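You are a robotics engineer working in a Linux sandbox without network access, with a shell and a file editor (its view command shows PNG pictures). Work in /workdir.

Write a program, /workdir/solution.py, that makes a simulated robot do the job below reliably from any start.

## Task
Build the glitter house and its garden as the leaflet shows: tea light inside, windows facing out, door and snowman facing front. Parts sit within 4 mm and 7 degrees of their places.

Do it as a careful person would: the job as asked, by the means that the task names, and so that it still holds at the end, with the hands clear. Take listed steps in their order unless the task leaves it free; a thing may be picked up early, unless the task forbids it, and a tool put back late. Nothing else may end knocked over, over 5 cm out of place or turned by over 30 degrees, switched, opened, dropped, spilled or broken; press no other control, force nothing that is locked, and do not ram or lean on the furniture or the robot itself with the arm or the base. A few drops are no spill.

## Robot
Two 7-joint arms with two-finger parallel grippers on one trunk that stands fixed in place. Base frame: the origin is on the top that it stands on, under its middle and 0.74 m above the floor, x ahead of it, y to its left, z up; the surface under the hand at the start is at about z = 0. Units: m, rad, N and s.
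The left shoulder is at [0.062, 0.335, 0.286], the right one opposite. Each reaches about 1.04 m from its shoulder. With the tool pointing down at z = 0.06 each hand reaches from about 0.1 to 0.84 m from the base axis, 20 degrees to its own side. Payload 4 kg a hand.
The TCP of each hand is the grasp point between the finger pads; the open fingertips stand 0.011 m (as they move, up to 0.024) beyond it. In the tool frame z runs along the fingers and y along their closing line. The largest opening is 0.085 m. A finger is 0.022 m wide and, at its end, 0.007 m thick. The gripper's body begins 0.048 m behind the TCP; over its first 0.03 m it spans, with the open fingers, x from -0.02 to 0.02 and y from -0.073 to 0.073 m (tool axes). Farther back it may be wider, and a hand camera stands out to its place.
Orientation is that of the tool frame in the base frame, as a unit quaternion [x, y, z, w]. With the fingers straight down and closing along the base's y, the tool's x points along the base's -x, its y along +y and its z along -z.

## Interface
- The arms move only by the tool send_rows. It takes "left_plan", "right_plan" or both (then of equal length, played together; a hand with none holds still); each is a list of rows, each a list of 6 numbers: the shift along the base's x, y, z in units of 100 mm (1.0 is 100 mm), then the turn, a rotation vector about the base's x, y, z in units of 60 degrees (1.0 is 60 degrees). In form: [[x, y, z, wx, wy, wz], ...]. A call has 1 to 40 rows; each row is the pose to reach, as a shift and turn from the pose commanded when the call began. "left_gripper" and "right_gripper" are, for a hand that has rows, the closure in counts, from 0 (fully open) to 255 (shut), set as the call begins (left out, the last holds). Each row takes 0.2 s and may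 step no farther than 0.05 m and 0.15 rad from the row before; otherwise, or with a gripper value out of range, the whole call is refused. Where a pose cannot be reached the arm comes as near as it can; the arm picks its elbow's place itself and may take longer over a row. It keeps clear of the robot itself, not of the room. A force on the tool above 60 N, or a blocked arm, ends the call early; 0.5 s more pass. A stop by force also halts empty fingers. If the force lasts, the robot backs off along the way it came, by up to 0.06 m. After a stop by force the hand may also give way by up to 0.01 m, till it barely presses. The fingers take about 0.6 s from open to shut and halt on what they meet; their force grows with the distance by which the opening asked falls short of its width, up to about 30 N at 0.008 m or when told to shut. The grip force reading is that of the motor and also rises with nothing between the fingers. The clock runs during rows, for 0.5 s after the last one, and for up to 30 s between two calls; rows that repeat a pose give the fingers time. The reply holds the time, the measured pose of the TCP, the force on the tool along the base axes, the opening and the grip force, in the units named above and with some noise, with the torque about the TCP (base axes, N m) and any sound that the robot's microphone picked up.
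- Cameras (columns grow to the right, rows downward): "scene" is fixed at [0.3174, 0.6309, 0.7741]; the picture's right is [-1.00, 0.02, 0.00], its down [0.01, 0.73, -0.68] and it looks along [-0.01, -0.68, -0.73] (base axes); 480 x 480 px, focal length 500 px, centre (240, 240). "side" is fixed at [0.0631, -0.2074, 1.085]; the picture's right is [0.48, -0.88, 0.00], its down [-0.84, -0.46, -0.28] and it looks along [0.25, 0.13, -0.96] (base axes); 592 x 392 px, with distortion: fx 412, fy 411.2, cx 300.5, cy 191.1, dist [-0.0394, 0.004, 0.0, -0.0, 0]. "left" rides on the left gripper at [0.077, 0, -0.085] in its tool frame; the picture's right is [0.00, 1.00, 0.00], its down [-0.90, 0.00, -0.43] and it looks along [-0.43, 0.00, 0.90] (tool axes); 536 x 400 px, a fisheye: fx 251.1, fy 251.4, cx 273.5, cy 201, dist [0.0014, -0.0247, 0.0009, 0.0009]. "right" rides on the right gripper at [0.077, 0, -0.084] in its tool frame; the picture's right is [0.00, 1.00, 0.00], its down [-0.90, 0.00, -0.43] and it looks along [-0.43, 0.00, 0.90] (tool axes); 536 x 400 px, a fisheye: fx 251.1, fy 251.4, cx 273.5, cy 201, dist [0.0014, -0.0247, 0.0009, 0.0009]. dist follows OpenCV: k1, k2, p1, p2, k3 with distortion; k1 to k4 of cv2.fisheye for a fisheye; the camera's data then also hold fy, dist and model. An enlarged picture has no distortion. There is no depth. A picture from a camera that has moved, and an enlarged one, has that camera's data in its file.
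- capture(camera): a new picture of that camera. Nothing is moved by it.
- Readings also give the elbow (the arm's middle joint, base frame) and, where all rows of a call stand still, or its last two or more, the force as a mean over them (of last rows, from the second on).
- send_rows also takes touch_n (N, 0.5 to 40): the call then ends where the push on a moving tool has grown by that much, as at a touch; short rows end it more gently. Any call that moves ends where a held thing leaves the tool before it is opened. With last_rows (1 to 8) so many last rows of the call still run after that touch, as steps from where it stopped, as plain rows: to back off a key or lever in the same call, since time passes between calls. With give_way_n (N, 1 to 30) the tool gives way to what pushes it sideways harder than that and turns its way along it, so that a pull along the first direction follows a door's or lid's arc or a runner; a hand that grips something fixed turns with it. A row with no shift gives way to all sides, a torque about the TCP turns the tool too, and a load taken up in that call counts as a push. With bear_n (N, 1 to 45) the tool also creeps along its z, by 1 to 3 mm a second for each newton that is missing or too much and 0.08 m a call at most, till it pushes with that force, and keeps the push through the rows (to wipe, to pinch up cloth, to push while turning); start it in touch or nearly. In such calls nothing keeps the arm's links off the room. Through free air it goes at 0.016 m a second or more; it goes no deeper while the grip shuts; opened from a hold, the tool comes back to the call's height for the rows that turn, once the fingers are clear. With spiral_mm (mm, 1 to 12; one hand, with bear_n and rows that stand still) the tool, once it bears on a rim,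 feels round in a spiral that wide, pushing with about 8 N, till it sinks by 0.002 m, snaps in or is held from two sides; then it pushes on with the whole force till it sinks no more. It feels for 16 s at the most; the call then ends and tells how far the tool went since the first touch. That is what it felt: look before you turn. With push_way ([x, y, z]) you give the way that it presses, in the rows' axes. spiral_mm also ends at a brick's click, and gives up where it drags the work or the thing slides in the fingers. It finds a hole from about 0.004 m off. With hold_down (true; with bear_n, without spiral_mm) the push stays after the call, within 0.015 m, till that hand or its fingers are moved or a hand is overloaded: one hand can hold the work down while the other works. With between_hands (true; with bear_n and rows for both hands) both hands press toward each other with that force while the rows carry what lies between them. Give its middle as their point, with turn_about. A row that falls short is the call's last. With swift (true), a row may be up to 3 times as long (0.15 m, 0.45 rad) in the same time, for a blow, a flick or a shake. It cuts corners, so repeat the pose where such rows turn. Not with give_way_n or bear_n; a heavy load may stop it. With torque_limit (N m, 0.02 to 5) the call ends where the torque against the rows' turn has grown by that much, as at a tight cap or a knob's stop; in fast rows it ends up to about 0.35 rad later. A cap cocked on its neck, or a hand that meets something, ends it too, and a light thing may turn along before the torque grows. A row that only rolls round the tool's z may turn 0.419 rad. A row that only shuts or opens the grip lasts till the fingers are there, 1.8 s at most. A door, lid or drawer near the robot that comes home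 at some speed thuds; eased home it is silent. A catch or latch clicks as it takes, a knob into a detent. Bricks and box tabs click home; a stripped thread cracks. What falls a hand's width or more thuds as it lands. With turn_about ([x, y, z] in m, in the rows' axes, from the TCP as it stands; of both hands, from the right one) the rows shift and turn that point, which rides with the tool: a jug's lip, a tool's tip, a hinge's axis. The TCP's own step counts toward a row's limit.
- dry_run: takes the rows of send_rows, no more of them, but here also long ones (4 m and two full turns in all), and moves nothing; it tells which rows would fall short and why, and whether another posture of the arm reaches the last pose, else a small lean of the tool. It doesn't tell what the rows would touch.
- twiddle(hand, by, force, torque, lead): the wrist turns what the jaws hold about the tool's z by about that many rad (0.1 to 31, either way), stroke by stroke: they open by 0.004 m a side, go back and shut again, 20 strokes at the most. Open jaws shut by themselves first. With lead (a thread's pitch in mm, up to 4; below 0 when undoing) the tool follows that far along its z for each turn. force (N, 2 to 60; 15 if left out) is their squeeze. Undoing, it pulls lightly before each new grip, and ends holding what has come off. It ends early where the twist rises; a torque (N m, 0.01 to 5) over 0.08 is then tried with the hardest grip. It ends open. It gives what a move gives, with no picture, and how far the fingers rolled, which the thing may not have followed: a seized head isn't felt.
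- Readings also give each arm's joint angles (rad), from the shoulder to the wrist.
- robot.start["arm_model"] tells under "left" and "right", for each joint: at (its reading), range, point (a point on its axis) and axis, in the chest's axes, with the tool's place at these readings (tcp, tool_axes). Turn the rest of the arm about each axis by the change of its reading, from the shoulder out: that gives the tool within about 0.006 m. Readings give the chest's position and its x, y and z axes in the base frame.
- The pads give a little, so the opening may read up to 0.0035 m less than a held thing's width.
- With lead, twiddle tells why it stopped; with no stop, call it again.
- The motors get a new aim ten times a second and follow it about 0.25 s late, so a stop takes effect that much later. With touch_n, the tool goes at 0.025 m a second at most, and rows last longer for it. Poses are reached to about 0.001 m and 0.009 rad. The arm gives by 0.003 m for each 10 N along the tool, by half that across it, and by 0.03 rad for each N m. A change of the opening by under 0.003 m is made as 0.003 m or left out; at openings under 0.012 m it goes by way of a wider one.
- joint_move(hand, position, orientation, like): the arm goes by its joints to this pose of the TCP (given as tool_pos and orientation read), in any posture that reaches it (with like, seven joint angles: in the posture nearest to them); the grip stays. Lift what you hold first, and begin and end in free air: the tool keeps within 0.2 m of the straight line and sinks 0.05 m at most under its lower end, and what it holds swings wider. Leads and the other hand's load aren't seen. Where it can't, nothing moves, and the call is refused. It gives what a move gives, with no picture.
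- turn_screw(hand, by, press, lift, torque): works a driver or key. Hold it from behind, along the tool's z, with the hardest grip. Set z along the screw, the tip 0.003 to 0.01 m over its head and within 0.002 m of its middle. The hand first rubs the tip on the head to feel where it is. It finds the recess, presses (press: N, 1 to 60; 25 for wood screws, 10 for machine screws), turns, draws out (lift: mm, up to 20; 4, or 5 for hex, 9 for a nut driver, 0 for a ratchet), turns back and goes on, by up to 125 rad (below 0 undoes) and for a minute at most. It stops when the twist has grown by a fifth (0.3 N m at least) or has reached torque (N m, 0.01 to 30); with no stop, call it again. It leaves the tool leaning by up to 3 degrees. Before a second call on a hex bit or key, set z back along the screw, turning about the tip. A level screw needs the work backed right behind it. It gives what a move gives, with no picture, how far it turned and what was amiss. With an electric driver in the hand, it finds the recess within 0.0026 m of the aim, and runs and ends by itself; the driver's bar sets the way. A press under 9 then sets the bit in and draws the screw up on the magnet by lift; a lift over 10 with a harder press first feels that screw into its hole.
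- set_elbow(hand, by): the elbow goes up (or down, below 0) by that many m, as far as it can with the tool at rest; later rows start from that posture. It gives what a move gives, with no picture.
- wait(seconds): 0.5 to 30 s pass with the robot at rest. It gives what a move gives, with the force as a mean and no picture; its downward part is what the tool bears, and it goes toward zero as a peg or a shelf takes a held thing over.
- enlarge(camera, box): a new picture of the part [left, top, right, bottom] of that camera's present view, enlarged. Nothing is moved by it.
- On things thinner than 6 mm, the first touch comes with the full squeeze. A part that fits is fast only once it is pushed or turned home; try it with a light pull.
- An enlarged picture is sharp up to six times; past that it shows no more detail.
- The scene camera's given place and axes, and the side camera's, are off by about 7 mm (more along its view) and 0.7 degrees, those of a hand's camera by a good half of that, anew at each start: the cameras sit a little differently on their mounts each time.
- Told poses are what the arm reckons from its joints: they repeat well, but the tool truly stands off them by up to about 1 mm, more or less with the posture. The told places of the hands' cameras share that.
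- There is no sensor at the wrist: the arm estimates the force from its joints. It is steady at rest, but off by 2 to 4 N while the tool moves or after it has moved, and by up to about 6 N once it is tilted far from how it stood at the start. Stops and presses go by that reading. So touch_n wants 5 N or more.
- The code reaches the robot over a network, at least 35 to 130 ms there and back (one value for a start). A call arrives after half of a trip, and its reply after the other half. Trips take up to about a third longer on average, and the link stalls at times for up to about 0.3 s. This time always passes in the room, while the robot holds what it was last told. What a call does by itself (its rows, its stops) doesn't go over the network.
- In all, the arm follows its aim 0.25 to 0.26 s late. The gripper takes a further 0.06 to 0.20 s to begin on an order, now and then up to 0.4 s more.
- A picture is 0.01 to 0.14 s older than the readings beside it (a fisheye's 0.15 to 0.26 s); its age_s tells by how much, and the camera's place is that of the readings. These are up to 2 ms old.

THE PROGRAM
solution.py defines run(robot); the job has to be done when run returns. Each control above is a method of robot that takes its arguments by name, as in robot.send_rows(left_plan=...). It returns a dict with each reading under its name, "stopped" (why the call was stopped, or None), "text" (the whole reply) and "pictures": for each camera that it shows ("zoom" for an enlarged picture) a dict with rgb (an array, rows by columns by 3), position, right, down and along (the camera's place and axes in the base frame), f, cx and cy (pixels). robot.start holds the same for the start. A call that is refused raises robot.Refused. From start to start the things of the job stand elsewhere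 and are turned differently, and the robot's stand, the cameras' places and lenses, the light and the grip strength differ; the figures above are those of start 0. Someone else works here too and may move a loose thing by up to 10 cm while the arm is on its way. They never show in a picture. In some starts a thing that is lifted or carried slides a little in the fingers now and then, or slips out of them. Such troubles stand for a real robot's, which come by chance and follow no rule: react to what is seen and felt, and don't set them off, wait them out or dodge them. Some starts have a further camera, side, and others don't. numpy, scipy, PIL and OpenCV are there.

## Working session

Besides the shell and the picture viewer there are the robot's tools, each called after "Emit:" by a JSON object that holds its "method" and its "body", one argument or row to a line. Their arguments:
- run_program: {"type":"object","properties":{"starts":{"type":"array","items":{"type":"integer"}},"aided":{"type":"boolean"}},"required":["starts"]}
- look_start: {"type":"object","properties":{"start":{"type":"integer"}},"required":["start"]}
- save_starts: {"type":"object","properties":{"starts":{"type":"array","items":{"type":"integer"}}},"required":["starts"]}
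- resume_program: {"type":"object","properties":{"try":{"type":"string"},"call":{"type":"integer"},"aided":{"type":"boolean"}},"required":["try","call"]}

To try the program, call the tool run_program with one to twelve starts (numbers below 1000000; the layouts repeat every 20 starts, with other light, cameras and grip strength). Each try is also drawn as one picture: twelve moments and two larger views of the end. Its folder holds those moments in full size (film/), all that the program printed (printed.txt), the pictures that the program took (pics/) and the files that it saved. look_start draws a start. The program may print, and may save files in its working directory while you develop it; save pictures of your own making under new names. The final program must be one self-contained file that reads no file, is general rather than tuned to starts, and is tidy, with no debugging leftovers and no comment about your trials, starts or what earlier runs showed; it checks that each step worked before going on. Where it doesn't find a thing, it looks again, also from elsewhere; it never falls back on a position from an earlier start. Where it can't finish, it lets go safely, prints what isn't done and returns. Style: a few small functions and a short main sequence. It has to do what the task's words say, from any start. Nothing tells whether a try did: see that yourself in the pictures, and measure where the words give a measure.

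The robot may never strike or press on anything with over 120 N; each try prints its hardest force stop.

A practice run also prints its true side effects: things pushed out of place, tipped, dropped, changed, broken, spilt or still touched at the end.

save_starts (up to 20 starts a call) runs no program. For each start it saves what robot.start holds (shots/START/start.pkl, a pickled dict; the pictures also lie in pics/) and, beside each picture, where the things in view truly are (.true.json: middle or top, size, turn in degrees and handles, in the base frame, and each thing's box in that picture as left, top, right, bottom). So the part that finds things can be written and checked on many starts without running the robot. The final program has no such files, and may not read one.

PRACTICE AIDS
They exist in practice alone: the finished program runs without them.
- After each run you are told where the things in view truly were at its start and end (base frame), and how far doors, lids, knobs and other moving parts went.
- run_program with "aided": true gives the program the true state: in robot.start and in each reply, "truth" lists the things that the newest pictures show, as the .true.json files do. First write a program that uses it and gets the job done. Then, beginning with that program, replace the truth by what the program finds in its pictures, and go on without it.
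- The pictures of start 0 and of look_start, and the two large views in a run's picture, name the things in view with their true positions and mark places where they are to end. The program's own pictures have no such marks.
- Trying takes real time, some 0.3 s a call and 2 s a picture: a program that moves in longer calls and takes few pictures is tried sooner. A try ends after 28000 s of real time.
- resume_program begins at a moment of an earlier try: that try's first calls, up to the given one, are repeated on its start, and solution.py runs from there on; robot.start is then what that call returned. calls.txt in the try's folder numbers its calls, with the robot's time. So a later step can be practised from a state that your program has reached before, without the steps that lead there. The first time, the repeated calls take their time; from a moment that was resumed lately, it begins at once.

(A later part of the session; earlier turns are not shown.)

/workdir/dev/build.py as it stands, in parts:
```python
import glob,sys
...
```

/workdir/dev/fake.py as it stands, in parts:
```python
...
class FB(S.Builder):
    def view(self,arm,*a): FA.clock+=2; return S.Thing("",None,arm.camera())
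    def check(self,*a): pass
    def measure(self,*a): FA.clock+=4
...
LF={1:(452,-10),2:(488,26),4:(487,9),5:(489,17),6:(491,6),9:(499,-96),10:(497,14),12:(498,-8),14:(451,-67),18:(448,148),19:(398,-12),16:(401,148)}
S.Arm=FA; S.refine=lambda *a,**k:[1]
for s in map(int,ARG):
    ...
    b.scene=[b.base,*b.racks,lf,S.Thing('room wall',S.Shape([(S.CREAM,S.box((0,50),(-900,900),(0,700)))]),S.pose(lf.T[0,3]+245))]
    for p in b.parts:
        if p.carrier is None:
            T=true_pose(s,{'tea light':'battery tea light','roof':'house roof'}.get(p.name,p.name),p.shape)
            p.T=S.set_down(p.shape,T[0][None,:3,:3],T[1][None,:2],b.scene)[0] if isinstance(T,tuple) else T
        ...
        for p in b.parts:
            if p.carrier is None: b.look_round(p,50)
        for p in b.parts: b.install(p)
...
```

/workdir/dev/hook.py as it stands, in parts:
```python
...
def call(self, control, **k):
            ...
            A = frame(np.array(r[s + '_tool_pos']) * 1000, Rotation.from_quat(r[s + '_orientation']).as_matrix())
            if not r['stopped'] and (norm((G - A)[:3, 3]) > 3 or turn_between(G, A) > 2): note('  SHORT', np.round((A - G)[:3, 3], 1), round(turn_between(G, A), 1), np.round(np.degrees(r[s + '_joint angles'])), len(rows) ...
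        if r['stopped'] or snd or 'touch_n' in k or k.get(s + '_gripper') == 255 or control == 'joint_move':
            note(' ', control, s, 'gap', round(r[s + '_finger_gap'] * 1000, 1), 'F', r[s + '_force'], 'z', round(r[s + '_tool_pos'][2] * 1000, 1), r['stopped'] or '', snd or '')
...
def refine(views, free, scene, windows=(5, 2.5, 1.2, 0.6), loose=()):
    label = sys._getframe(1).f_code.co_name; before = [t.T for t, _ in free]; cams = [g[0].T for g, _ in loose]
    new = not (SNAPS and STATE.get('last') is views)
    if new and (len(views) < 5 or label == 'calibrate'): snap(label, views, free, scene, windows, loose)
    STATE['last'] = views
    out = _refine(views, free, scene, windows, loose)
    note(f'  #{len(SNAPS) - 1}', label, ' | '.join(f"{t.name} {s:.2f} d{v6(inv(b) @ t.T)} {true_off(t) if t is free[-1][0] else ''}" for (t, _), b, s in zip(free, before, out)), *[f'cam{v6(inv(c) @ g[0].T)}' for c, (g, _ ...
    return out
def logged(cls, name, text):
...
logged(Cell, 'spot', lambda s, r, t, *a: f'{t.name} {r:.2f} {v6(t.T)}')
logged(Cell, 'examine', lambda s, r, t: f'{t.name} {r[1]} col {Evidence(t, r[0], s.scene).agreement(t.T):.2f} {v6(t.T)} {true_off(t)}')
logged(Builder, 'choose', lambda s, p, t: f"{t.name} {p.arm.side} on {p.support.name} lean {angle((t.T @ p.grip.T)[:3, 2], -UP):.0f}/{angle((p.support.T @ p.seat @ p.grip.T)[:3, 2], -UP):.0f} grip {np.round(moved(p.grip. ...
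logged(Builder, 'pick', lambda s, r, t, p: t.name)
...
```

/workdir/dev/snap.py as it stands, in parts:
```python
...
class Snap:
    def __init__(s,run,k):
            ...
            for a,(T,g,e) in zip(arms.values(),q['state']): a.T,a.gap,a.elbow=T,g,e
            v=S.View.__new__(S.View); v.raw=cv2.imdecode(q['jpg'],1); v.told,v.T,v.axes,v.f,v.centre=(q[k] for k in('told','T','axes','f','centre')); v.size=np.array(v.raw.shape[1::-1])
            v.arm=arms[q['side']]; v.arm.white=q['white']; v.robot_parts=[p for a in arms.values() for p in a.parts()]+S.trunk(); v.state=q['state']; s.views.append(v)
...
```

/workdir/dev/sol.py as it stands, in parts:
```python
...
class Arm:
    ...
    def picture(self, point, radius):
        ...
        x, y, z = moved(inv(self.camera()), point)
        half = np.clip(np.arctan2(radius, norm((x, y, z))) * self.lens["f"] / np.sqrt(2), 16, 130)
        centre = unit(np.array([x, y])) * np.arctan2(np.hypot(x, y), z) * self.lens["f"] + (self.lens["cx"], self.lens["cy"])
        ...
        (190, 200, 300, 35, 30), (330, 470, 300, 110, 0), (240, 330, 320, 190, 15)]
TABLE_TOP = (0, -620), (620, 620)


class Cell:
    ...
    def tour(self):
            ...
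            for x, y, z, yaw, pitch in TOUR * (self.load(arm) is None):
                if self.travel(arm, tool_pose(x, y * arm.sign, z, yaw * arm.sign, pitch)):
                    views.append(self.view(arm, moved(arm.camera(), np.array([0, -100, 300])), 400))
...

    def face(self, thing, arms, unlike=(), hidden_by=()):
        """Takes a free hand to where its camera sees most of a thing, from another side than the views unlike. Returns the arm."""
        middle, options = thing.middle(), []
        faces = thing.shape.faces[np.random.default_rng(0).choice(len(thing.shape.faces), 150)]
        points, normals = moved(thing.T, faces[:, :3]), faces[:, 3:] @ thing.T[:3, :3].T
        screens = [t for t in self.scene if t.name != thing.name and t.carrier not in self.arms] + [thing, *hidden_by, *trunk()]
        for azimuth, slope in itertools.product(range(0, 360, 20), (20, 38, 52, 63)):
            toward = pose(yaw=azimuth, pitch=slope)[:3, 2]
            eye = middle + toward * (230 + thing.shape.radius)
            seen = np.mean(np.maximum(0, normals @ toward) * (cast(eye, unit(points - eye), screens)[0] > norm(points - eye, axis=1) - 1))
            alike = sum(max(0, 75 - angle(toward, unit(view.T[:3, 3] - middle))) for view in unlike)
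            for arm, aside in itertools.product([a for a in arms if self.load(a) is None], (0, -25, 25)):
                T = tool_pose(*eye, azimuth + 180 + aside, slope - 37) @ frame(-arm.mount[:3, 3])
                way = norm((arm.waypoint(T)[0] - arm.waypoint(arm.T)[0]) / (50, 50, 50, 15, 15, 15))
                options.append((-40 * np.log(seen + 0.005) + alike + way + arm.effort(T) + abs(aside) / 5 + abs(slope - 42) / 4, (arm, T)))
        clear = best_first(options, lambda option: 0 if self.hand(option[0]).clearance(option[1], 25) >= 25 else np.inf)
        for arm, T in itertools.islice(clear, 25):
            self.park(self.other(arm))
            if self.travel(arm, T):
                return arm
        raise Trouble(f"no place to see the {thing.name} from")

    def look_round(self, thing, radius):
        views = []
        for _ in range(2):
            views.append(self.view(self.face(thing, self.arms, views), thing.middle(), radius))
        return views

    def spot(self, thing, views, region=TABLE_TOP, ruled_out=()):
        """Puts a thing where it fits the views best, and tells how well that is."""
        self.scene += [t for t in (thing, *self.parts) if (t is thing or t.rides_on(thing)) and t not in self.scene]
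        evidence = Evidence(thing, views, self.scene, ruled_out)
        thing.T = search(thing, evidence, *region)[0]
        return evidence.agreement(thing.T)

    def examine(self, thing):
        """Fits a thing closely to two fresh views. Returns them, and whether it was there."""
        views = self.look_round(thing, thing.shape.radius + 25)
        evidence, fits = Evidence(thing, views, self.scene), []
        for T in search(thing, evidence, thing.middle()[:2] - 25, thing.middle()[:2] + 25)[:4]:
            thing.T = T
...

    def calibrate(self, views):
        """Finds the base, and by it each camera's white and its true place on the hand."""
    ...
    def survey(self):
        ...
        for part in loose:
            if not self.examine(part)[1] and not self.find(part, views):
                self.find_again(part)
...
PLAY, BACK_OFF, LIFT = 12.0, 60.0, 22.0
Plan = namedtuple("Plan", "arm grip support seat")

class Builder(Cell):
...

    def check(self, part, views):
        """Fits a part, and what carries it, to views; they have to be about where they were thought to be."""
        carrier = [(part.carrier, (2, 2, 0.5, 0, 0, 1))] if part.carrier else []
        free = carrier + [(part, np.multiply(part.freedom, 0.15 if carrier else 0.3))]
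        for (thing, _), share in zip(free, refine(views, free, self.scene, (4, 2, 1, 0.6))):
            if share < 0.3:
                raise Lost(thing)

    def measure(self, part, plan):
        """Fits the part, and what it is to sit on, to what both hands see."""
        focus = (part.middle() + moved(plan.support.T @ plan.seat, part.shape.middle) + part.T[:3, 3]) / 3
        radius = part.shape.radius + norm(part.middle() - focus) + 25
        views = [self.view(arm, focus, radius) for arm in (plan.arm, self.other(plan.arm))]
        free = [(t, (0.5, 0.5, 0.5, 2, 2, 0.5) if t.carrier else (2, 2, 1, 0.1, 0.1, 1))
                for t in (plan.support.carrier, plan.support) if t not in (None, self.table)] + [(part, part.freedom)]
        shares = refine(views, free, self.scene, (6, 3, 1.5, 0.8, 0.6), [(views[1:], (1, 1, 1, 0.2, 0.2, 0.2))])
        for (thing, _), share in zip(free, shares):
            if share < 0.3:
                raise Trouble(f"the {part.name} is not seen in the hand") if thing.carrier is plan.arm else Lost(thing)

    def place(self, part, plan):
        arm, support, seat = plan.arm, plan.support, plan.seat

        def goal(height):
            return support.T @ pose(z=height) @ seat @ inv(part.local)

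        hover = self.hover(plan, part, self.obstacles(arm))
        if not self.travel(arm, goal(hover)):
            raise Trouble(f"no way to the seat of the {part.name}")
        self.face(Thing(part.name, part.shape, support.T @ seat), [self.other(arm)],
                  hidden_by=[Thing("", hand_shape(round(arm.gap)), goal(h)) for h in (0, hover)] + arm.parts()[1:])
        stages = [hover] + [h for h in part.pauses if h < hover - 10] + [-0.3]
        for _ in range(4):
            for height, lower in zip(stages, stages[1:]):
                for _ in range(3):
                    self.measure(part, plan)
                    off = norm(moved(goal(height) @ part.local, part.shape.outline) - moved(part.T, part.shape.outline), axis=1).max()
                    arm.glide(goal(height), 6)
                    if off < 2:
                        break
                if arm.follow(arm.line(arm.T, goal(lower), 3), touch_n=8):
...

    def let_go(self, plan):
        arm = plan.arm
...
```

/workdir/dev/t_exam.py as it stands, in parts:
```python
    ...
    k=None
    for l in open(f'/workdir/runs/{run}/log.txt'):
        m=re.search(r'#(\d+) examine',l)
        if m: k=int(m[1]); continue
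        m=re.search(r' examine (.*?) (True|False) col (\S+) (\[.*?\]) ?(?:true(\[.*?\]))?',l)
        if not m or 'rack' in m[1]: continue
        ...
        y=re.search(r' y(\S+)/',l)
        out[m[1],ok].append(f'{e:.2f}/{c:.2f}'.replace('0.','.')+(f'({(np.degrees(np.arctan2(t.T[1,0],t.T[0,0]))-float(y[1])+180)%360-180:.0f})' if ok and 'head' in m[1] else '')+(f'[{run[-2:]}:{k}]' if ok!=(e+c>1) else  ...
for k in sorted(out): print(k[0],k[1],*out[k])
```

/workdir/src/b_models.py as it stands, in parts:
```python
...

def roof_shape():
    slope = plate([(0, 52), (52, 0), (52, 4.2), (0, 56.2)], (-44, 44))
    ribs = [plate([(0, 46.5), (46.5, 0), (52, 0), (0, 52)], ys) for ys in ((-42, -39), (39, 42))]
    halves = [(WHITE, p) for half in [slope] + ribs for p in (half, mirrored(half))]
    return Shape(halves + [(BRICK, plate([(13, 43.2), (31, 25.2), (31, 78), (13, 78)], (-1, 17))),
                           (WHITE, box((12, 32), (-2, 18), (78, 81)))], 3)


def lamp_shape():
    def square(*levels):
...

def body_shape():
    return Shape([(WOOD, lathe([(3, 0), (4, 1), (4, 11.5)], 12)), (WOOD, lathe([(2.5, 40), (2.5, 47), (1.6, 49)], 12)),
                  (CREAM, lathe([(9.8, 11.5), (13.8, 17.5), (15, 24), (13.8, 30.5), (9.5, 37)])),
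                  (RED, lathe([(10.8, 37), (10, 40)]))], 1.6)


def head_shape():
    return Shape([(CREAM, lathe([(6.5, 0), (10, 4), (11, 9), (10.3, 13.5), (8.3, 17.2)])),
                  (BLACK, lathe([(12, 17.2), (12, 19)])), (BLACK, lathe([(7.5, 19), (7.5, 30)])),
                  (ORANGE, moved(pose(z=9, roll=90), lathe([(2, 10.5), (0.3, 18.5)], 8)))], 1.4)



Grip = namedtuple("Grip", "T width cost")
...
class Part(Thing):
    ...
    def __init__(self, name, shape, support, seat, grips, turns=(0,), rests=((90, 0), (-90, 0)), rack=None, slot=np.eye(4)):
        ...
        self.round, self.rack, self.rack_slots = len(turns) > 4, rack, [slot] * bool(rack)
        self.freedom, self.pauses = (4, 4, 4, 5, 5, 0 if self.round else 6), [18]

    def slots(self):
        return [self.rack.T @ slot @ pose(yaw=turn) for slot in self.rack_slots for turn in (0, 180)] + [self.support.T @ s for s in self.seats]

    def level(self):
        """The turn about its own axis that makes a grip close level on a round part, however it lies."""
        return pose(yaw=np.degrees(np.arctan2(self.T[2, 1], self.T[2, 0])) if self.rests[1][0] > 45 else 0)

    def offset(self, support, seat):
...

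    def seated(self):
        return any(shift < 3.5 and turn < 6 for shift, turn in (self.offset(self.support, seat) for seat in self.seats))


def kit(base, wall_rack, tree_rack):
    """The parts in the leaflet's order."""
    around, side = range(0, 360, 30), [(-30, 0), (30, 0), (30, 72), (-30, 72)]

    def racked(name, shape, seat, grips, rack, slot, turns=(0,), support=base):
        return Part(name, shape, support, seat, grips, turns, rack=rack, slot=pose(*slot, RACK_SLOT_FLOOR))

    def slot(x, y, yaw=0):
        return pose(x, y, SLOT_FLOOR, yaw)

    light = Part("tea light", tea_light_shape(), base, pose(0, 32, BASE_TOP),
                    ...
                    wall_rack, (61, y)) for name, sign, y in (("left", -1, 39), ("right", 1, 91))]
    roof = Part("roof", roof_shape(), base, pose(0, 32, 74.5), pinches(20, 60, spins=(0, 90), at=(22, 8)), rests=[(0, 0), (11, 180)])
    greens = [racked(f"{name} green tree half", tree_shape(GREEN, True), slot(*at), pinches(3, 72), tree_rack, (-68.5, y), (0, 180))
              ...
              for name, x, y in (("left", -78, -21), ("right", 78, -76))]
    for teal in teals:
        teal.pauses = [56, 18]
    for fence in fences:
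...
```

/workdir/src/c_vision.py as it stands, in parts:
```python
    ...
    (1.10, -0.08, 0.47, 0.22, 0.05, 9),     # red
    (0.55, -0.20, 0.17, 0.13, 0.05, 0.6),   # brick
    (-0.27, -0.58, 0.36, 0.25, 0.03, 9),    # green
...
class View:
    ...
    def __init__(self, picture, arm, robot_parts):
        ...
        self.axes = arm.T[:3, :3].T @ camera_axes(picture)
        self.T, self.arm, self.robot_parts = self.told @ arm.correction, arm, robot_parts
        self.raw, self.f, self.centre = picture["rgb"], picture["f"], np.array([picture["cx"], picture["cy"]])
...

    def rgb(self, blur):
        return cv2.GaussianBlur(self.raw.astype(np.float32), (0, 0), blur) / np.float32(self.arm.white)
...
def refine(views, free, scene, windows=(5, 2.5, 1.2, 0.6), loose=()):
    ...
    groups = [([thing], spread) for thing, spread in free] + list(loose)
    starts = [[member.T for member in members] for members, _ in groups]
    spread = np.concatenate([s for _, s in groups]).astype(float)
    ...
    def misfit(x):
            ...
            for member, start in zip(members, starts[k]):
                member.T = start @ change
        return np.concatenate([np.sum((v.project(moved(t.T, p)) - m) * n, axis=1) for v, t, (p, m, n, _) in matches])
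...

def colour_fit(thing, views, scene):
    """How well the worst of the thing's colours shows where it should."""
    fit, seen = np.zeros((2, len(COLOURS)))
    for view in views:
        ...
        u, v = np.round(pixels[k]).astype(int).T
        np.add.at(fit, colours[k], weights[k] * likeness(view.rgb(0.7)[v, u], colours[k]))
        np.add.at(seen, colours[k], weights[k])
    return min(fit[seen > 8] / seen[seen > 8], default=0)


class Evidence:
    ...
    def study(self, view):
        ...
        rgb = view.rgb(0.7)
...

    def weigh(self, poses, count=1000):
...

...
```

```bash
cd /workdir/dev && python3 - <<'E'
from ed import *
between('b','def roof_shape','def lamp_shape','''def roof_shape():
    slope = plate([(0, 51.5), (51.5, 0), (52, 0), (52, 4), (0, 56)], (-44, 44))
    ribs = [plate([(0, 45.5), (45.5, 0), (51.5, 0), (0, 51.5)], ys) for ys in ((-42, -39), (39, 42))]
    halves = [(WHITE, p) for half in [slope] + ribs for p in (half, mirrored(half))]
    return Shape(halves + [(BRICK, plate([(12, 44), (30, 26), (30, 78), (12, 78)], (-1, 17))),
                           (WHITE, box((11.2, 30.8), (-1.8, 17.8), (78, 80.6)))], 3)


''')
sub('b','at=(22, 8)','at=(21, 8)')
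between('b','def body_shape','Grip = ','''def body_shape():
    return Shape([(WOOD, lathe([(3, 0), (4, 1), (4, 12.5)], 12)), (WOOD, lathe([(2.5, 40), (2.5, 47), (1.6, 49)], 12)),
                  (CREAM, lathe([(9.5, 12.5), (13.8, 17.5), (15, 25.3), (13.8, 31.5), (9.2, 37.7)])),
                  (RED, lathe([(10.3, 37.7), (9.5, 40)]))], 1.6)


def head_shape():
    return Shape([(CREAM, lathe([(7, 0), (10, 3.5), (11, 8.8), (10.3, 13.3), (7.5, 17)])),
                  (BLACK, lathe([(12, 17), (12, 18.5)])), (BLACK, lathe([(7.5, 18.5), (7.5, 29.8)])),
                  (ORANGE, moved(pose(z=9, roll=90), lathe([(2, 10.5), (0.3, 18.5)], 8)))], 1.4)


''')
between('b','    def seated(self):','def kit(','''    def seated(self):
        return any(shift < 3 and turn < self.slack for shift, turn in (self.offset(self.support, seat) for seat in self.seats))

    def settle(self):
        """Lets it ride on what it now sits in. A round part on its seat takes on its support's front."""
        if self.seated():
            self.put(self.T, self.support)
            self.local = self.local @ pose(yaw=-self.round * np.degrees(np.arctan2(self.local[1, 0], self.local[0, 0])))
        else:
            racked = any(self.offset(self.rack, slot)[0] < 3 for slot in self.rack_slots)
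            self.put(self.T, self.rack if racked else None)


''')
sub('b','''        self.freedom, self.pauses = (4, 4, 4, 5, 5, 0 if self.round else 6), [18]
''','''        self.freedom, self.pauses, self.slack = (4, 4, 4, 5, 5, 0 if self.round else 6), [18], 5
''')
sub('b','''    for teal in teals:
''','''    roof.slack = 2.8
    for teal in teals:
''')
sub('a','''    def slots(self):
        """Poses in which something would hold it upright."""
        return []
''','''    def slots(self):
        """Poses in which something would hold it upright."""
        return []

    def settle(self):
        pass
''')
# refine works on poses relative to the carriers
sub('c','''    def rgb(self, blur):''','''    T = property(lambda self: self.local)

    def rgb(self, blur):''')
sub('c','self.T, self.arm, self.robot_parts = self.told','self.local, self.arm, self.robot_parts = self.told')
sub('c','[[member.T for member in members]','[[member.local for member in members]')
sub('c','member.T = start @ change','member.local = start @ change')
between('c','def colour_fit','class Evidence','''def colour_at(view, points, colours):
    """How well the picture shows these colours at these points."""
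    u, v = np.round(np.clip(view.project(points), 0, view.size - 1)).astype(int).T
    return likeness(view.rgb(0.7)[v, u], colours) * view.shows(view.project(points))


def colour_fit(thing, views, scene):
    """How well the worst of the thing's colours shows where it should."""
    fit, seen = np.zeros((2, len(COLOURS)))
    for view in views:
        points, colours, weights = in_sight(thing, view.T[:3, 3], scene + view.robot_parts)
        np.add.at(fit, colours, weights * colour_at(view, points, colours))
        np.add.at(seen, colours, weights)
    return min(fit[seen > 12] / seen[seen > 12], default=0)


def turn_to_nose(head, views, scene):
    """Turns the head about its axis to where its nose shows, or else is hidden. Tells whether that was a large turn."""
    turns = np.arange(-180, 180, 5)
    points = moved(head.T, np.array([pose(yaw=turn)[:3, :3] @ (0, -r, 9) for r in (12.5, 15) for turn in turns]))
    votes = np.zeros(len(points))
    for view in views:
        eye = view.T[:3, 3]
        reach, colour, _ = cast(eye, unit(points - eye), scene + view.robot_parts)
        votes += ((reach > norm(points - eye, axis=1)) | (colour == ORANGE)) * (colour_at(view, points, ORANGE) - 0.2)
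    votes = votes.reshape(2, -1).sum(0)
    best = turns[sum(np.roll(votes, k) * 0.6 ** abs(k) for k in range(-8, 9)).argmax()]
    head.T = head.T @ pose(yaw=best * (abs(best) > 10))
    return abs(best) > 10


def fit(views, free, scene, *options):
    """As refine, but it also finds the nose if the last of the things has one."""
    shares, thing = refine(views, free, scene, *options), free[-1][0]
    if ORANGE in thing.shape.colours and turn_to_nose(thing, views, scene):
        shares = refine(views, free, scene, *options)
    return shares


''')
sub('c','''    fit, seen = np.zeros((2, len(COLOURS)))''','''    found, seen = np.zeros((2, len(COLOURS)))''')
sub('c','np.add.at(fit,','np.add.at(found,'); sub('c','min(fit[seen','min(found[seen')
sub('d',' * self.lens["f"] / np.sqrt(2), 16, 130)',' * self.lens["f"], 16, 130)')
between('f','    def face(','    def calibrate','''    def face(self, thing, arms, unlike=(), hidden_by=()):
        """Takes a free hand to where its camera sees most of a thing, from another side than the views unlike. Returns the arm."""
        middle, options = thing.middle(), []
        screens = [t for t in self.scene if t.name != thing.name and t.carrier not in self.arms] + [thing, *hidden_by, *trunk()]
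        for azimuth, slope in itertools.product(range(0, 360, 20), (20, 38, 52, 63)):
            toward = pose(yaw=azimuth, pitch=slope)[:3, 2]
            eye = middle + toward * (230 + thing.shape.radius)
            seen = np.mean(in_sight(thing, eye, screens, 150)[2])
            alike = sum(max(0, 75 - angle(toward, unit(view.T[:3, 3] - middle))) for view in unlike)
            for arm, aside in itertools.product([a for a in arms if self.load(a) is None], (0, -25, 25)):
                T = tool_pose(*eye, azimuth + 180 + aside, slope - 33) @ frame(-arm.mount[:3, 3])
                way = norm((arm.waypoint(T)[0] - arm.waypoint(arm.T)[0]) / (50, 50, 50, 15, 15, 15))
                options.append((-40 * np.log(seen + 0.005) + alike + way + arm.effort(T) + abs(aside) / 3 + abs(slope - 42) / 4, (arm, T)))
        clear = best_first(options, lambda option: 0 if self.hand(option[0], OPEN).clearance(option[1], 25) >= 25 else np.inf)
        for arm, T in itertools.islice(clear, 25):
            self.park(self.other(arm))
            if self.travel(arm, T, OPEN):
                return arm
        raise Trouble(f"no place to see the {thing.name} from")

    def look_at(self, thing, margin, unlike=()):
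        return self.view(self.face(thing, self.arms, unlike), thing.middle(), thing.shape.radius + margin)

    def spot(self, thing, views, region=TABLE_TOP, ruled_out=()):
        """Puts a thing where it fits the views best, and tells how well that is."""
        self.scene += [t for t in (thing, *self.parts) if (t is thing or t.rides_on(thing)) and t not in self.scene]
        evidence = Evidence(thing, views, self.scene, ruled_out)
        thing.T = search(thing, evidence, *region)[0]
        return evidence.agreement(thing.T)

    def fit_closely(self, thing, views):
        """Fits a thing to views of it from near its present place, and tells whether its edges and colours are there."""
        place, cameras, fits = thing.middle()[:2], [view.T for view in views], []
        riders = [(t, np.zeros(6)) for t in self.scene if t.carrier is thing]
        for thing.T in search(thing, Evidence(thing, views, self.scene), place - 25, place + 25)[:4]:
            edges = max(fit(views, riders + [(thing, thing.freedom)], self.scene, (5, 2.5, 1.2, 0.6), [([v], WOBBLE) for v in views]))
            fits.append((edges, colour_fit(thing, views, self.scene), thing.T))
            for view, view.local in zip(views, cameras):
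                pass
        edges, colours, thing.T = max(fits, key=lambda found: found[0] + found[1] / 3)
        return edges > 0.48 and colours > 0.25

    def examine(self, thing):
        """Tells whether a thing is about where it was spotted, by a close look from two sides."""
        spotted, views = thing.T, []
        for _ in range(2):
            views.append(self.look_at(thing, 22, views))
            found = self.fit_closely(thing, views)
            if not found:
                thing.T = spotted
        return found

    def find(self, thing, views, region=TABLE_TOP):
        """Looks closely at the likeliest places in the views till the thing is found."""
        ruled_out = []
        for _ in range(3):
            if self.spot(thing, views, region, ruled_out) < 0.02 and ruled_out:
                break
            if self.examine(thing):
                thing.settle()
                return True
            ruled_out.append(thing.middle())
        return False

    def find_again(self, thing):
        """Looks for a thing round its last place, and then all over the table."""
        if isinstance(thing.carrier, Thing):
            self.find_again(thing.carrier)
        thing.put(thing.T)
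        first = self.look_at(thing, 140)
        near = thing.middle()[:2] - 140, thing.middle()[:2] + 140
        if not self.find(thing, [first, self.look_at(thing, 140, [first])], near) and not self.find(thing, self.tour()):
            raise Trouble(f"the {thing.name} is nowhere to be seen")

''')
sub('f','''            for view, view.local in zip(views, cameras):
                pass
''','''            for view, camera in zip(views, cameras):
                view.local = camera
''')
sub('f','''        for thing.T in search(thing, Evidence(thing, views, self.scene), place - 25, place + 25)[:4]:
''','''        for T in search(thing, Evidence(thing, views, self.scene), place - 25, place + 25)[:4]:
            thing.T = T
''')
sub('f','''TABLE_TOP = (0, -620), (620, 620)
''','''TABLE_TOP = (0, -620), (620, 620)
WOBBLE = np.array([1, 1, 1, 0.2, 0.2, 0.2])  # how far a camera may be off its told pose
''')
sub('f','''            if not self.examine(part)[1] and not self.find(part, views):''','''            if not self.examine(part):''')
sub('f','''                if self.travel(arm, tool_pose(x, y * arm.sign, z, yaw * arm.sign, pitch)):''','''                if self.travel(arm, tool_pose(x, y * arm.sign, z, yaw * arm.sign, pitch), OPEN):''')
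between('g','    def check(','    def let_go','''    def check(self, part, views):
        """Fits a part, and what carries it, to views; it has to be about where it was thought to be."""
        carrier = [(part.carrier, (2, 2, 0.5, 0, 0, 1))] if part.carrier else []
        if fit(views, carrier + [(part, np.multiply(part.freedom, 0.15 if carrier else 0.3))], self.scene, (4, 2, 1, 0.6))[-1] < 0.35:
            raise Lost(part)

    def measure(self, part, plan):
        """Fits the part, and what it is to sit on, to what both hands see."""
        focus = (part.middle() + moved(plan.support.T @ plan.seat, part.shape.middle) + part.T[:3, 3]) / 3
        radius = 0.8 * (part.shape.radius + norm(part.middle() - focus) + 30)
        views = [self.view(arm, focus, radius) for arm in (plan.arm, self.other(plan.arm))]
        free = [(t, (0.5, 0.5, 0.5, 2, 2, 0.5) if t.carrier else (2, 2, 1, 0.1, 0.1, 1))
                for t in (plan.support.carrier, plan.support) if t not in (None, self.table)]
        closing = np.abs(plan.grip.T[:3, 1])
        flat_grip = part.carrier is plan.arm and part.rests[1][0] < 45
        free.append((part, np.r_[4 - 3.9 * closing, 0.1 + 5 * closing] if flat_grip else part.freedom))
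        shares = fit(views, free, self.scene, (6, 3, 1.5, 0.8, 0.6), [(views[:1], WOBBLE / 2), (views[1:], WOBBLE * 1.5)])
        for (thing, _), share in zip(free, shares):
            if share < 0.3:
                raise Trouble(f"the {part.name} is not seen in the hand") if thing.carrier is plan.arm else Lost(thing)

    def aim(self, part, plan, over):
        """Holds the part at a pose over its seat, by eye."""
        for _ in range(3):
            self.measure(part, plan)
            goal = plan.support.T @ over @ plan.seat
            off = norm(moved(goal, part.shape.outline) - moved(part.T, part.shape.outline), axis=1).max()
            plan.arm.glide(goal @ inv(part.local), 6)
            if off < 2.5:
                return

    def place(self, part, plan):
        arm, support, seat = plan.arm, plan.support, plan.seat

        def goal(height, aside=(0, 0)):
            return support.T @ pose(*aside, height) @ seat @ inv(part.local)

        hover = self.hover(plan, part, self.obstacles(arm))
        if not self.travel(arm, goal(hover)):
            raise Trouble(f"no way to the seat of the {part.name}")
        self.face(Thing(part.name, part.shape, support.T @ seat), [self.other(arm)],
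                  hidden_by=[Thing("", hand_shape(round(arm.gap)), goal(h)) for h in (0, hover)] + arm.parts()[1:])
        stages = [hover] + [h for h in part.pauses if h < hover - 10] + [-0.3]
        tries = iter(DITHER)
        for height, lower in zip(stages, stages[1:]):
            aside = (0, 0)
            while aside:
                self.aim(part, plan, pose(*aside, height))
                if not arm.follow(arm.line(arm.T, goal(lower, aside), 3), touch_n=8) and lower > 0:
                    break
                self.measure(part, plan)
                if part.offset(support, pose(z=lower) @ seat)[0] < 2.5:
                    break
                arm.go(arm.line(arm.T, shifted(arm.T, UP * (goal(height) - arm.T)[2, 3]), 6))
                aside = next(tries, None)
            else:
                arm.go(arm.line(arm.T, goal(hover), 6))
                raise Trouble(f"the {part.name} does not go in")
        part.put(part.T)
        self.let_go(plan)
        self.measure(part, plan)
        part.settle()

''')
sub('g','''Plan = named''','''DITHER = [(0, 0), (0.8, 0), (-0.8, 0), (0, 0.8), (0, -0.8)]
Plan = named''')
sub('/workdir/dev/snap.py',"v.told,v.T,v.axes","v.told,v.local,v.axes")
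sub('/workdir/dev/fitp.py',"v.T=c","v.local=c")
h='/workdir/dev/hook.py'
sub(h,"label = sys._getframe(1).f_code.co_name;","label = sys._getframe(1).f_code.co_name; label = sys._getframe(2).f_code.co_name if label == 'fit' else label; label = label.replace('fit_closely', 'examine');")
sub(h,"new = not (SNAPS and STATE.get('last') is views)","new = not (SNAPS and STATE.get('last') is views[-1])")
sub(h,"STATE['last'] = views","STATE['last'] = views[-1]")
between(h,"    note(f'  #{len","    return out","""    p = free[-1][0]; rel = ''
    if label == 'measure':
        plan = sys._getframe(2).f_locals['plan']; w = v6(inv(plan.support.T @ plan.seat) @ p.T); rel = f' seat{w[:5] if p.round else w}'
    if label != 'examine': note(f'#{len(SNAPS) - 1}', label, ' | '.join(f"{t.name} {s:.2f}" + (f" d{v6(inv(b) @ t.T)} {true_off(t)}" if t is p else f" {true_off(t).split(' y')[0]}") for (t, _), b, s in zip(free, before, out)) + rel)
    else: STATE.setdefault('edges', []).append(round(float(out[-1]), 2))
""")
between(h,"logged(Cell, 'examine'","logged(Builder, 'choose'","""logged(Cell, 'fit_closely', lambda s, r, t, v: f"#{len(SNAPS) - 1} examine {t.name} {max(STATE.pop('edges'))} {len(v)}v {r} col {colour_fit(t, v, s.scene):.2f} {v6(t.T)} {true_off(t)}")
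""")
sub(h,", r['text'][:200].replace('\\n', ' / '))",")")
sub('/workdir/dev/fake.py',"S.refine=lambda","S.fit=S.refine=lambda")
sub('/workdir/dev/fake.py',"b.look_round(p,50)","b.look_at(p,22,[b.look_at(p,22)])")
sub('/workdir/dev/fake.py',"    for p in b.parts:\n        if p.carrier is None:\n            T=","    b.scene.append(S.Thing('tray',S.Shape([(S.UNKNOWN,S.box((-141,141),(-123,123),(0,70)))],10),S.pose(*TR.get(s,(lf.T[0,3]-160,round((b.racks[1].T[1,3]+315)/50)*50-636)),0,-90)))\n    for p in b.parts:\n        if p.carrier is None:\n            T=")
sub('/workdir/dev/fake.py',"S.Arm=FA;","TR={1:(280,-686),9:(324,-736),14:(284,-735),16:(232,-535),18:(280,-535),19:(222,-634),15:(334,-586),13:(281,-641)}\nS.Arm=FA;")
E
python3 build.py x hook.py; cd ..; bash dev/fakeall.sh "1" "8"; cd dev; cat > t7.py <<'E'
from snap import *
for run,k,name,y in (('012_start7',4,'snowman head',128),('012_start7',5,'snowman head',128),('012_start7',13,'snowman head',128),('012_start8',5,'snowman head',-27),('012_start13',4,'snowman head',177),('012_start15',4,'snowman head',30),('012_start1',3,'snowman body',0),('012_start7',1,'roof',-152),('012_start8',103,'wall rack',-95),('012_start8',104,'wall rack',-95)):
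    s=Snap(run,k); t=s.by[name]; CELL.scene=s.scene; T=t.T
    for vs in (s.views[:1],s.views):
        t.T=T; ok=CELL.fit_closely(t,vs); print(run[4:],k,name,ok,round(S.colour_fit(t,vs,s.scene),2),round(np.degrees(np.arctan2(t.T[1,0],t.T[0,0]))-y),end=' | ')
    print()
E
OMP_NUM_THREADS=1 python3 t7.py
```

```text
1 tour 14
    door wall:l l15/15 r8.0/8.0 s0.74/0.62 h20 t0
    roof:r l11/0 r8.0/8.0 s0.65/0.44 h14 t0
    right green :l l15/15 r8.0/8.0 s0.37/0.31 h20 t0
    street lamp:r l45/45 r8.0/6.0 s0.61/0.92 h20 t0
    snowman body:r l45/45 r8.0/4.5 s0.64/0.65 h17 t1
    snowman head:r* l22/60 r6.0/8.0 s0.54/0.87 h5 t1
    left fence:r l15/15 r8.0/4.8 s0.61/0.57 h20 t1
   clock 1029 cpu 33
8 tour 14
    tea light:l l30/30 r8.0/2.7 s0.65/0.57 h11 t2
    roof:r l4/15 r8.0/8.0 s0.58/0.68 h14 t0
    right green :r l15/15 r8.0/8.0 s0.57/0.52 h20 t0
    street lamp:l l15/15 r8.0/4.8 s0.67/0.39 h20 t1
    left fence:l l15/15 r8.0/4.8 s0.86/0.59 h20 t1
    right fence:l l30/30 r8.0/8.0 s0.71/0.75 h20 t0
   clock 979 cpu 30
start7 4 snowman head False 0 41 | start7 4 snowman head False 0.0 -249 | 
start7 5 snowman head True 0.4 -72 | start7 5 snowman head False 0.0 -248 | 
start7 13 snowman head True 0.52 -251 | start7 13 snowman head False 0.0 -184 | 
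start8 5 snowman head True 0.87 23 | start8 5 snowman head True 0.44 4 | 
start13 4 snowman head False 0.16 -1 | start13 4 snowman head False 0.06 -2 | 
start15 4 snowman head True 0.37 3 | start15 4 snowman head True 0.11 -2 | 
start1 3 snowman body True 0.44 -165 | start1 3 snowman body True 0.53 -133 | 
start7 1 roof True 0.64 -2 | start7 1 roof True 0.39 0 | 
start8 103 wall rack False 0.94 0 | start8 103 wall rack True 0.89 0 | 
start8 104 wall rack True 0.31 15 | start8 104 wall rack True 0.31 15 | 
```

```bash
cd /workdir/dev && cat > t8.py <<'E'
from snap import *
ims=[]
for run,k,name in (('012_start7',4,'snowman head'),('012_start13',4,'snowman head'),('012_start15',4,'snowman head'),('012_start7',1,'roof'),('012_start8',104,'wall rack')):
    s=Snap(run,k); t=s.by[name]; CELL.scene=s.scene; vs=s.views; CELL.fit_closely(t,vs)
    for v in vs:
        p,c,w=S.in_sight(t,v.T[:3,3],s.scene+v.robot_parts); f=S.colour_at(v,p,c); u=np.round(np.clip(v.project(p),0,535)).astype(int); rgb=v.rgb(.7)[u[:,1],u[:,0]]; L=np.log(rgb+.03)
        print(run[4:],[(int(q),int(w[c==q].sum()),round(float((w*f)[c==q].sum()/(w[c==q].sum()+1e-9)),2),*[round(float(np.median(a[(c==q)&(w>0)])),2) for a in (L[:,0]-L[:,1],L[:,2]-L[:,1],rgb.mean(1))]) for q in np.unique(c[w>0])])
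        if 'head' in name: ims.append(zoom(v,[t],s.scene,t.middle(),24,260))
sheet(ims,6)
E
OMP_NUM_THREADS=1 python3 t8.py
```

```text
start7 [(1, 27, 0.0, 0.23, -0.38, 0.28), (7, 14, 0.0, 0.24, -0.42, 0.27), (9, 3, 0.0, 0.22, -0.37, 0.28)]
start7 [(7, 13, 0.0, 0.25, -0.42, 0.29)]
start13 [(1, 11, 0.74, 0.13, -0.2, 0.32), (7, 38, 0.79, 0.04, -0.06, 0.12), (9, 28, 0.12, 0.2, -0.24, 0.4)]
start13 [(1, 3, 0.85, 0.12, -0.15, 0.44), (7, 38, 0.91, 0.07, -0.08, 0.16), (9, 33, 0.01, 0.23, -0.35, 0.37)]
start15 [(1, 18, 0.64, 0.13, -0.2, 0.27), (7, 36, 0.66, 0.09, -0.05, 0.14), (9, 45, 0.12, 0.2, -0.34, 0.49)]
start15 [(1, 14, 0.67, 0.12, -0.18, 0.46), (7, 38, 0.63, 0.11, -0.09, 0.24), (9, 48, 0.1, 0.24, -0.36, 0.32)]
start7 [(0, 38, 0.93, 0.04, -0.04, 0.77), (4, 33, 0.6, 0.54, -0.26, 0.18)]
start7 [(0, 31, 0.94, 0.06, -0.07, 0.53), (4, 41, 0.21, 0.64, -0.34, 0.23)]
start8 [(12, 105, 0.31, 0.35, -0.43, 0.32)]
```

View /workdir/pics/t.png

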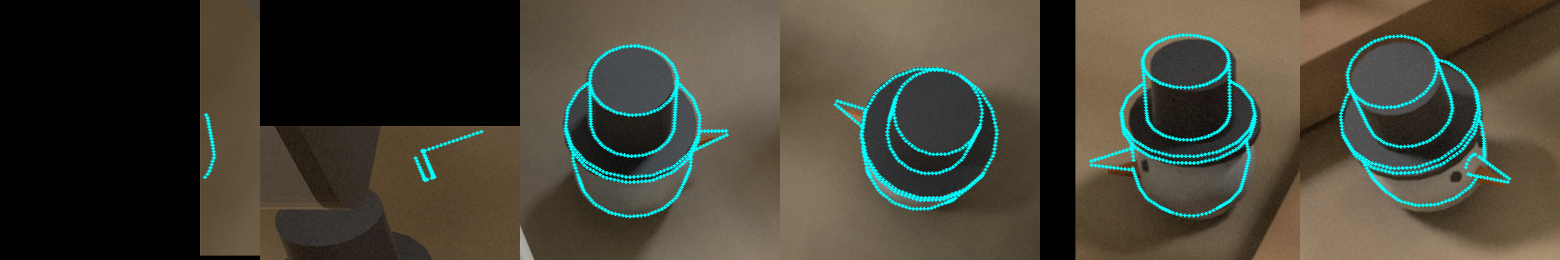

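```bash
cd /workdir/dev && python3 - <<'E'
from ed import *
between('c','def colour_at','def colour_fit','''def colour_at(view, points, colours, within=0.0):
    """How well the picture shows these colours at these points, or within some mm of them."""
    pixels = view.project(points)
    around = pixels + np.array([(0, 0), (1, 0), (0, 1), (-1, 0), (0, -1)])[:, None] * within * view.scale(points[0])
    u, v = np.moveaxis(np.round(np.clip(around, 0, view.size - 1)).astype(int), -1, 0)
    return likeness(view.rgb(0.7)[v, u], colours).max(0) * view.shows(pixels)


''')
sub('c','weights * colour_at(view, points, colours))','weights * colour_at(view, points, colours, 1.0))')
sub('c','''        rgb = view.rgb(0.7)
        known''','''        rgb = view.rgb(0.7)
        table = rgb[(colour == UNKNOWN) & (likeness(rgb, UNKNOWN) > 0.02)][::10] + 0.03
        if len(table) > 3000:
            rgb *= np.exp([COLOURS[UNKNOWN, 0], 0, COLOURS[UNKNOWN, 1]]) / np.median(table / table[:, 1:2], axis=0)
        known''')
sub('c','(0.55, -0.20, 0.17, 0.13, 0.05, 0.6),   # brick','(0.58, -0.25, 0.19, 0.18, 0.05, 0.6),   # brick')
sub('c','''def balance_white''','''def distinct(poses, shape):
    """The poses that differ from all before them."""
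    marks = poses[:, :3, :3] @ (shape.middle + 10 * UP) + poses[:, :3, 3]
    return [T for k, T in enumerate(poses) if not k or norm(marks[:k] - marks[k], axis=1).min() > 3 or turn_between(T, poses[0]) > 170]


def balance_white''')
sub('f','''        for T in search(thing, Evidence(thing, views, self.scene), place - 25, place + 25)[:4]:
''','''        for T in [thing.T, *distinct(search(thing, Evidence(thing, views, self.scene), place - 14, place + 14), thing.shape)[:3]]:
''')
sub('c',''' or turn_between(T, poses[0]) > 170]''',''']''')
E
python3 build.py x hook.py; cat > t7.py <<'E'
from snap import *
import re,collections
out=collections.defaultdict(list)
for run in sys.argv[1:]:
    k=None
    for l in open(f'/workdir/runs/{run}/log.txt'):
        m=re.search(r'#(\d+) examine',l)
        if m: k=int(m[1]); continue
        m=re.search(r' examine (.*?) (True|False) col (\S+) (\[.*?\]) ?(?:true(\[.*?\]))?',l)
        if not m or not re.search('snow|roof|tea ',m[1]): continue
        s=Snap(run,k); t=s.by[m[1]]; t.T=S.nudge(np.array(eval(m[4]))); true=t.middle()+eval(m[5]); CELL.scene=s.scene
        if S.norm(eval(m[5]))<6: t.T=S.shifted(t.T@S.pose(yaw=20*('head' in m[1])*5),np.array([4,-4,0]))
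        R=[]; f=S.fit; c=S.colour_fit
        S.fit=lambda *a:R.append([max(f(*a))]) or R[-1]; S.colour_fit=lambda *a:R[-1].append(c(*a)) or R[-1][1]
        acc=CELL.fit_closely(t,s.views); S.fit,S.colour_fit=f,c; e,c=max(R,key=lambda r:r[0]+r[1]/3); ok=S.norm(t.middle()-true)<6
        y=re.search(r' y(\S+)/',l)
        out[m[1],ok].append(f'{e:.2f}/{c:.2f}'.replace('0.','.')+(f'({(np.degrees(np.arctan2(t.T[1,0],t.T[0,0]))-float(y[1])+180)%360-180:.0f})' if ok and 'head' in m[1] else '')+(f'[{run[-2:]}:{k}]' if ok!=acc else ''))
for k in sorted(out): print(k[0],k[1],*out[k])
E
export OMP_NUM_THREADS=1; python3 t7.py 012_start7 012_start13 012_start15 011_start7 > /tmp/a.txt & python3 t7.py 012_start1 012_start3 012_start8 011_start3 011_start13 >/tmp/b.txt; wait; cat /tmp/a.txt /tmp/b.txt
```

```text
roof True .87/.93 .89/.98 .85/.90 .87/.92
snowman body True .97/.88 .98/.84 .94/.79 .96/.88
snowman head False .86/.66[t7:4] .85/.64[t7:5] .85/.57[t7:6] .44/.96 .65/.85[t7:8] .48/.53 .37/.00 .60/.87[t7:11] .16/.00 .83/.52[t7:13] .88/.67[t7:14] .42/.84 .62/.02 .89/.73[15:4] .00/.00
snowman head True .92/.34(-3)
tea light True .92/.88 .87/.75 .91/.87 .92/.89 .80/.84
roof True .85/.97 .82/.96 .90/.95 .93/.88 .94/.98
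snowman body False .27/.94 .19/.95 .65/.70[t1:8] .35/.92 .31/.90 .55/.86[t1:11] .64/.73[t1:14] .54/.85[t1:15] .37/1.00 .51/.77[t3:4] .43/1.00 .54/.55[t3:6] .26/1.00 .36/.89 .37/.64 .44/1.00 .33/.66 .33/.49
snowman body True .91/.76 .92/.76 .91/.77 .89/.74 .89/.75 .92/.79 .94/.75 .94/.81 .93/.76
snowman head False .82/.69[t1:16] .88/.74[t1:17] .00/.00 .00/.00 .63/.91[t3:6] .00/.00 .55/.00 .63/.93[t3:9]
snowman head True .92/.71(8) .94/.80(-2)
tea light False .88/.83[t3:2]
tea light True .92/.84 .88/.83 .91/.80 .89/.85
```

```bash
cd /workdir/dev && python3 - <<'E'
from ed import *
sub('f','return edges > 0.48 and colours > 0.25','return edges > 0.68 and colours > 0.25')
E
cat > hook_roof.py <<'E'


_place = Builder.place
def place(self, part, plan):
    if part.name == 'roof' and 'seen' not in STATE:
        STATE['seen'] = 1; arm = plan.arm
        try:
            for yaw in (70, 100, 40):
                if self.travel(arm, tool_pose(330, 60 * arm.sign, 260, -yaw * arm.sign, 80)): break
            under = Thing('under', Shape([(WHITE, box((-10, 10), (-30, 30), (20, 21)))], 3), part.T); views = []
            for _ in range(3):
                views.append(self.view(self.face(under, [self.other(arm)], views, [part]), under.middle(), 75))
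            refine(views, [(part, part.freedom)], self.scene, (5, 2.5, 1.2, 0.6), [([v], WOBBLE) for v in views])
            self.park(self.other(arm))
        except Trouble as e: note('under', e)
    return _place(self, part, plan)
Builder.place = place
E
python3 build.py x hook.py hook_roof.py
```

```text
(no output)
```

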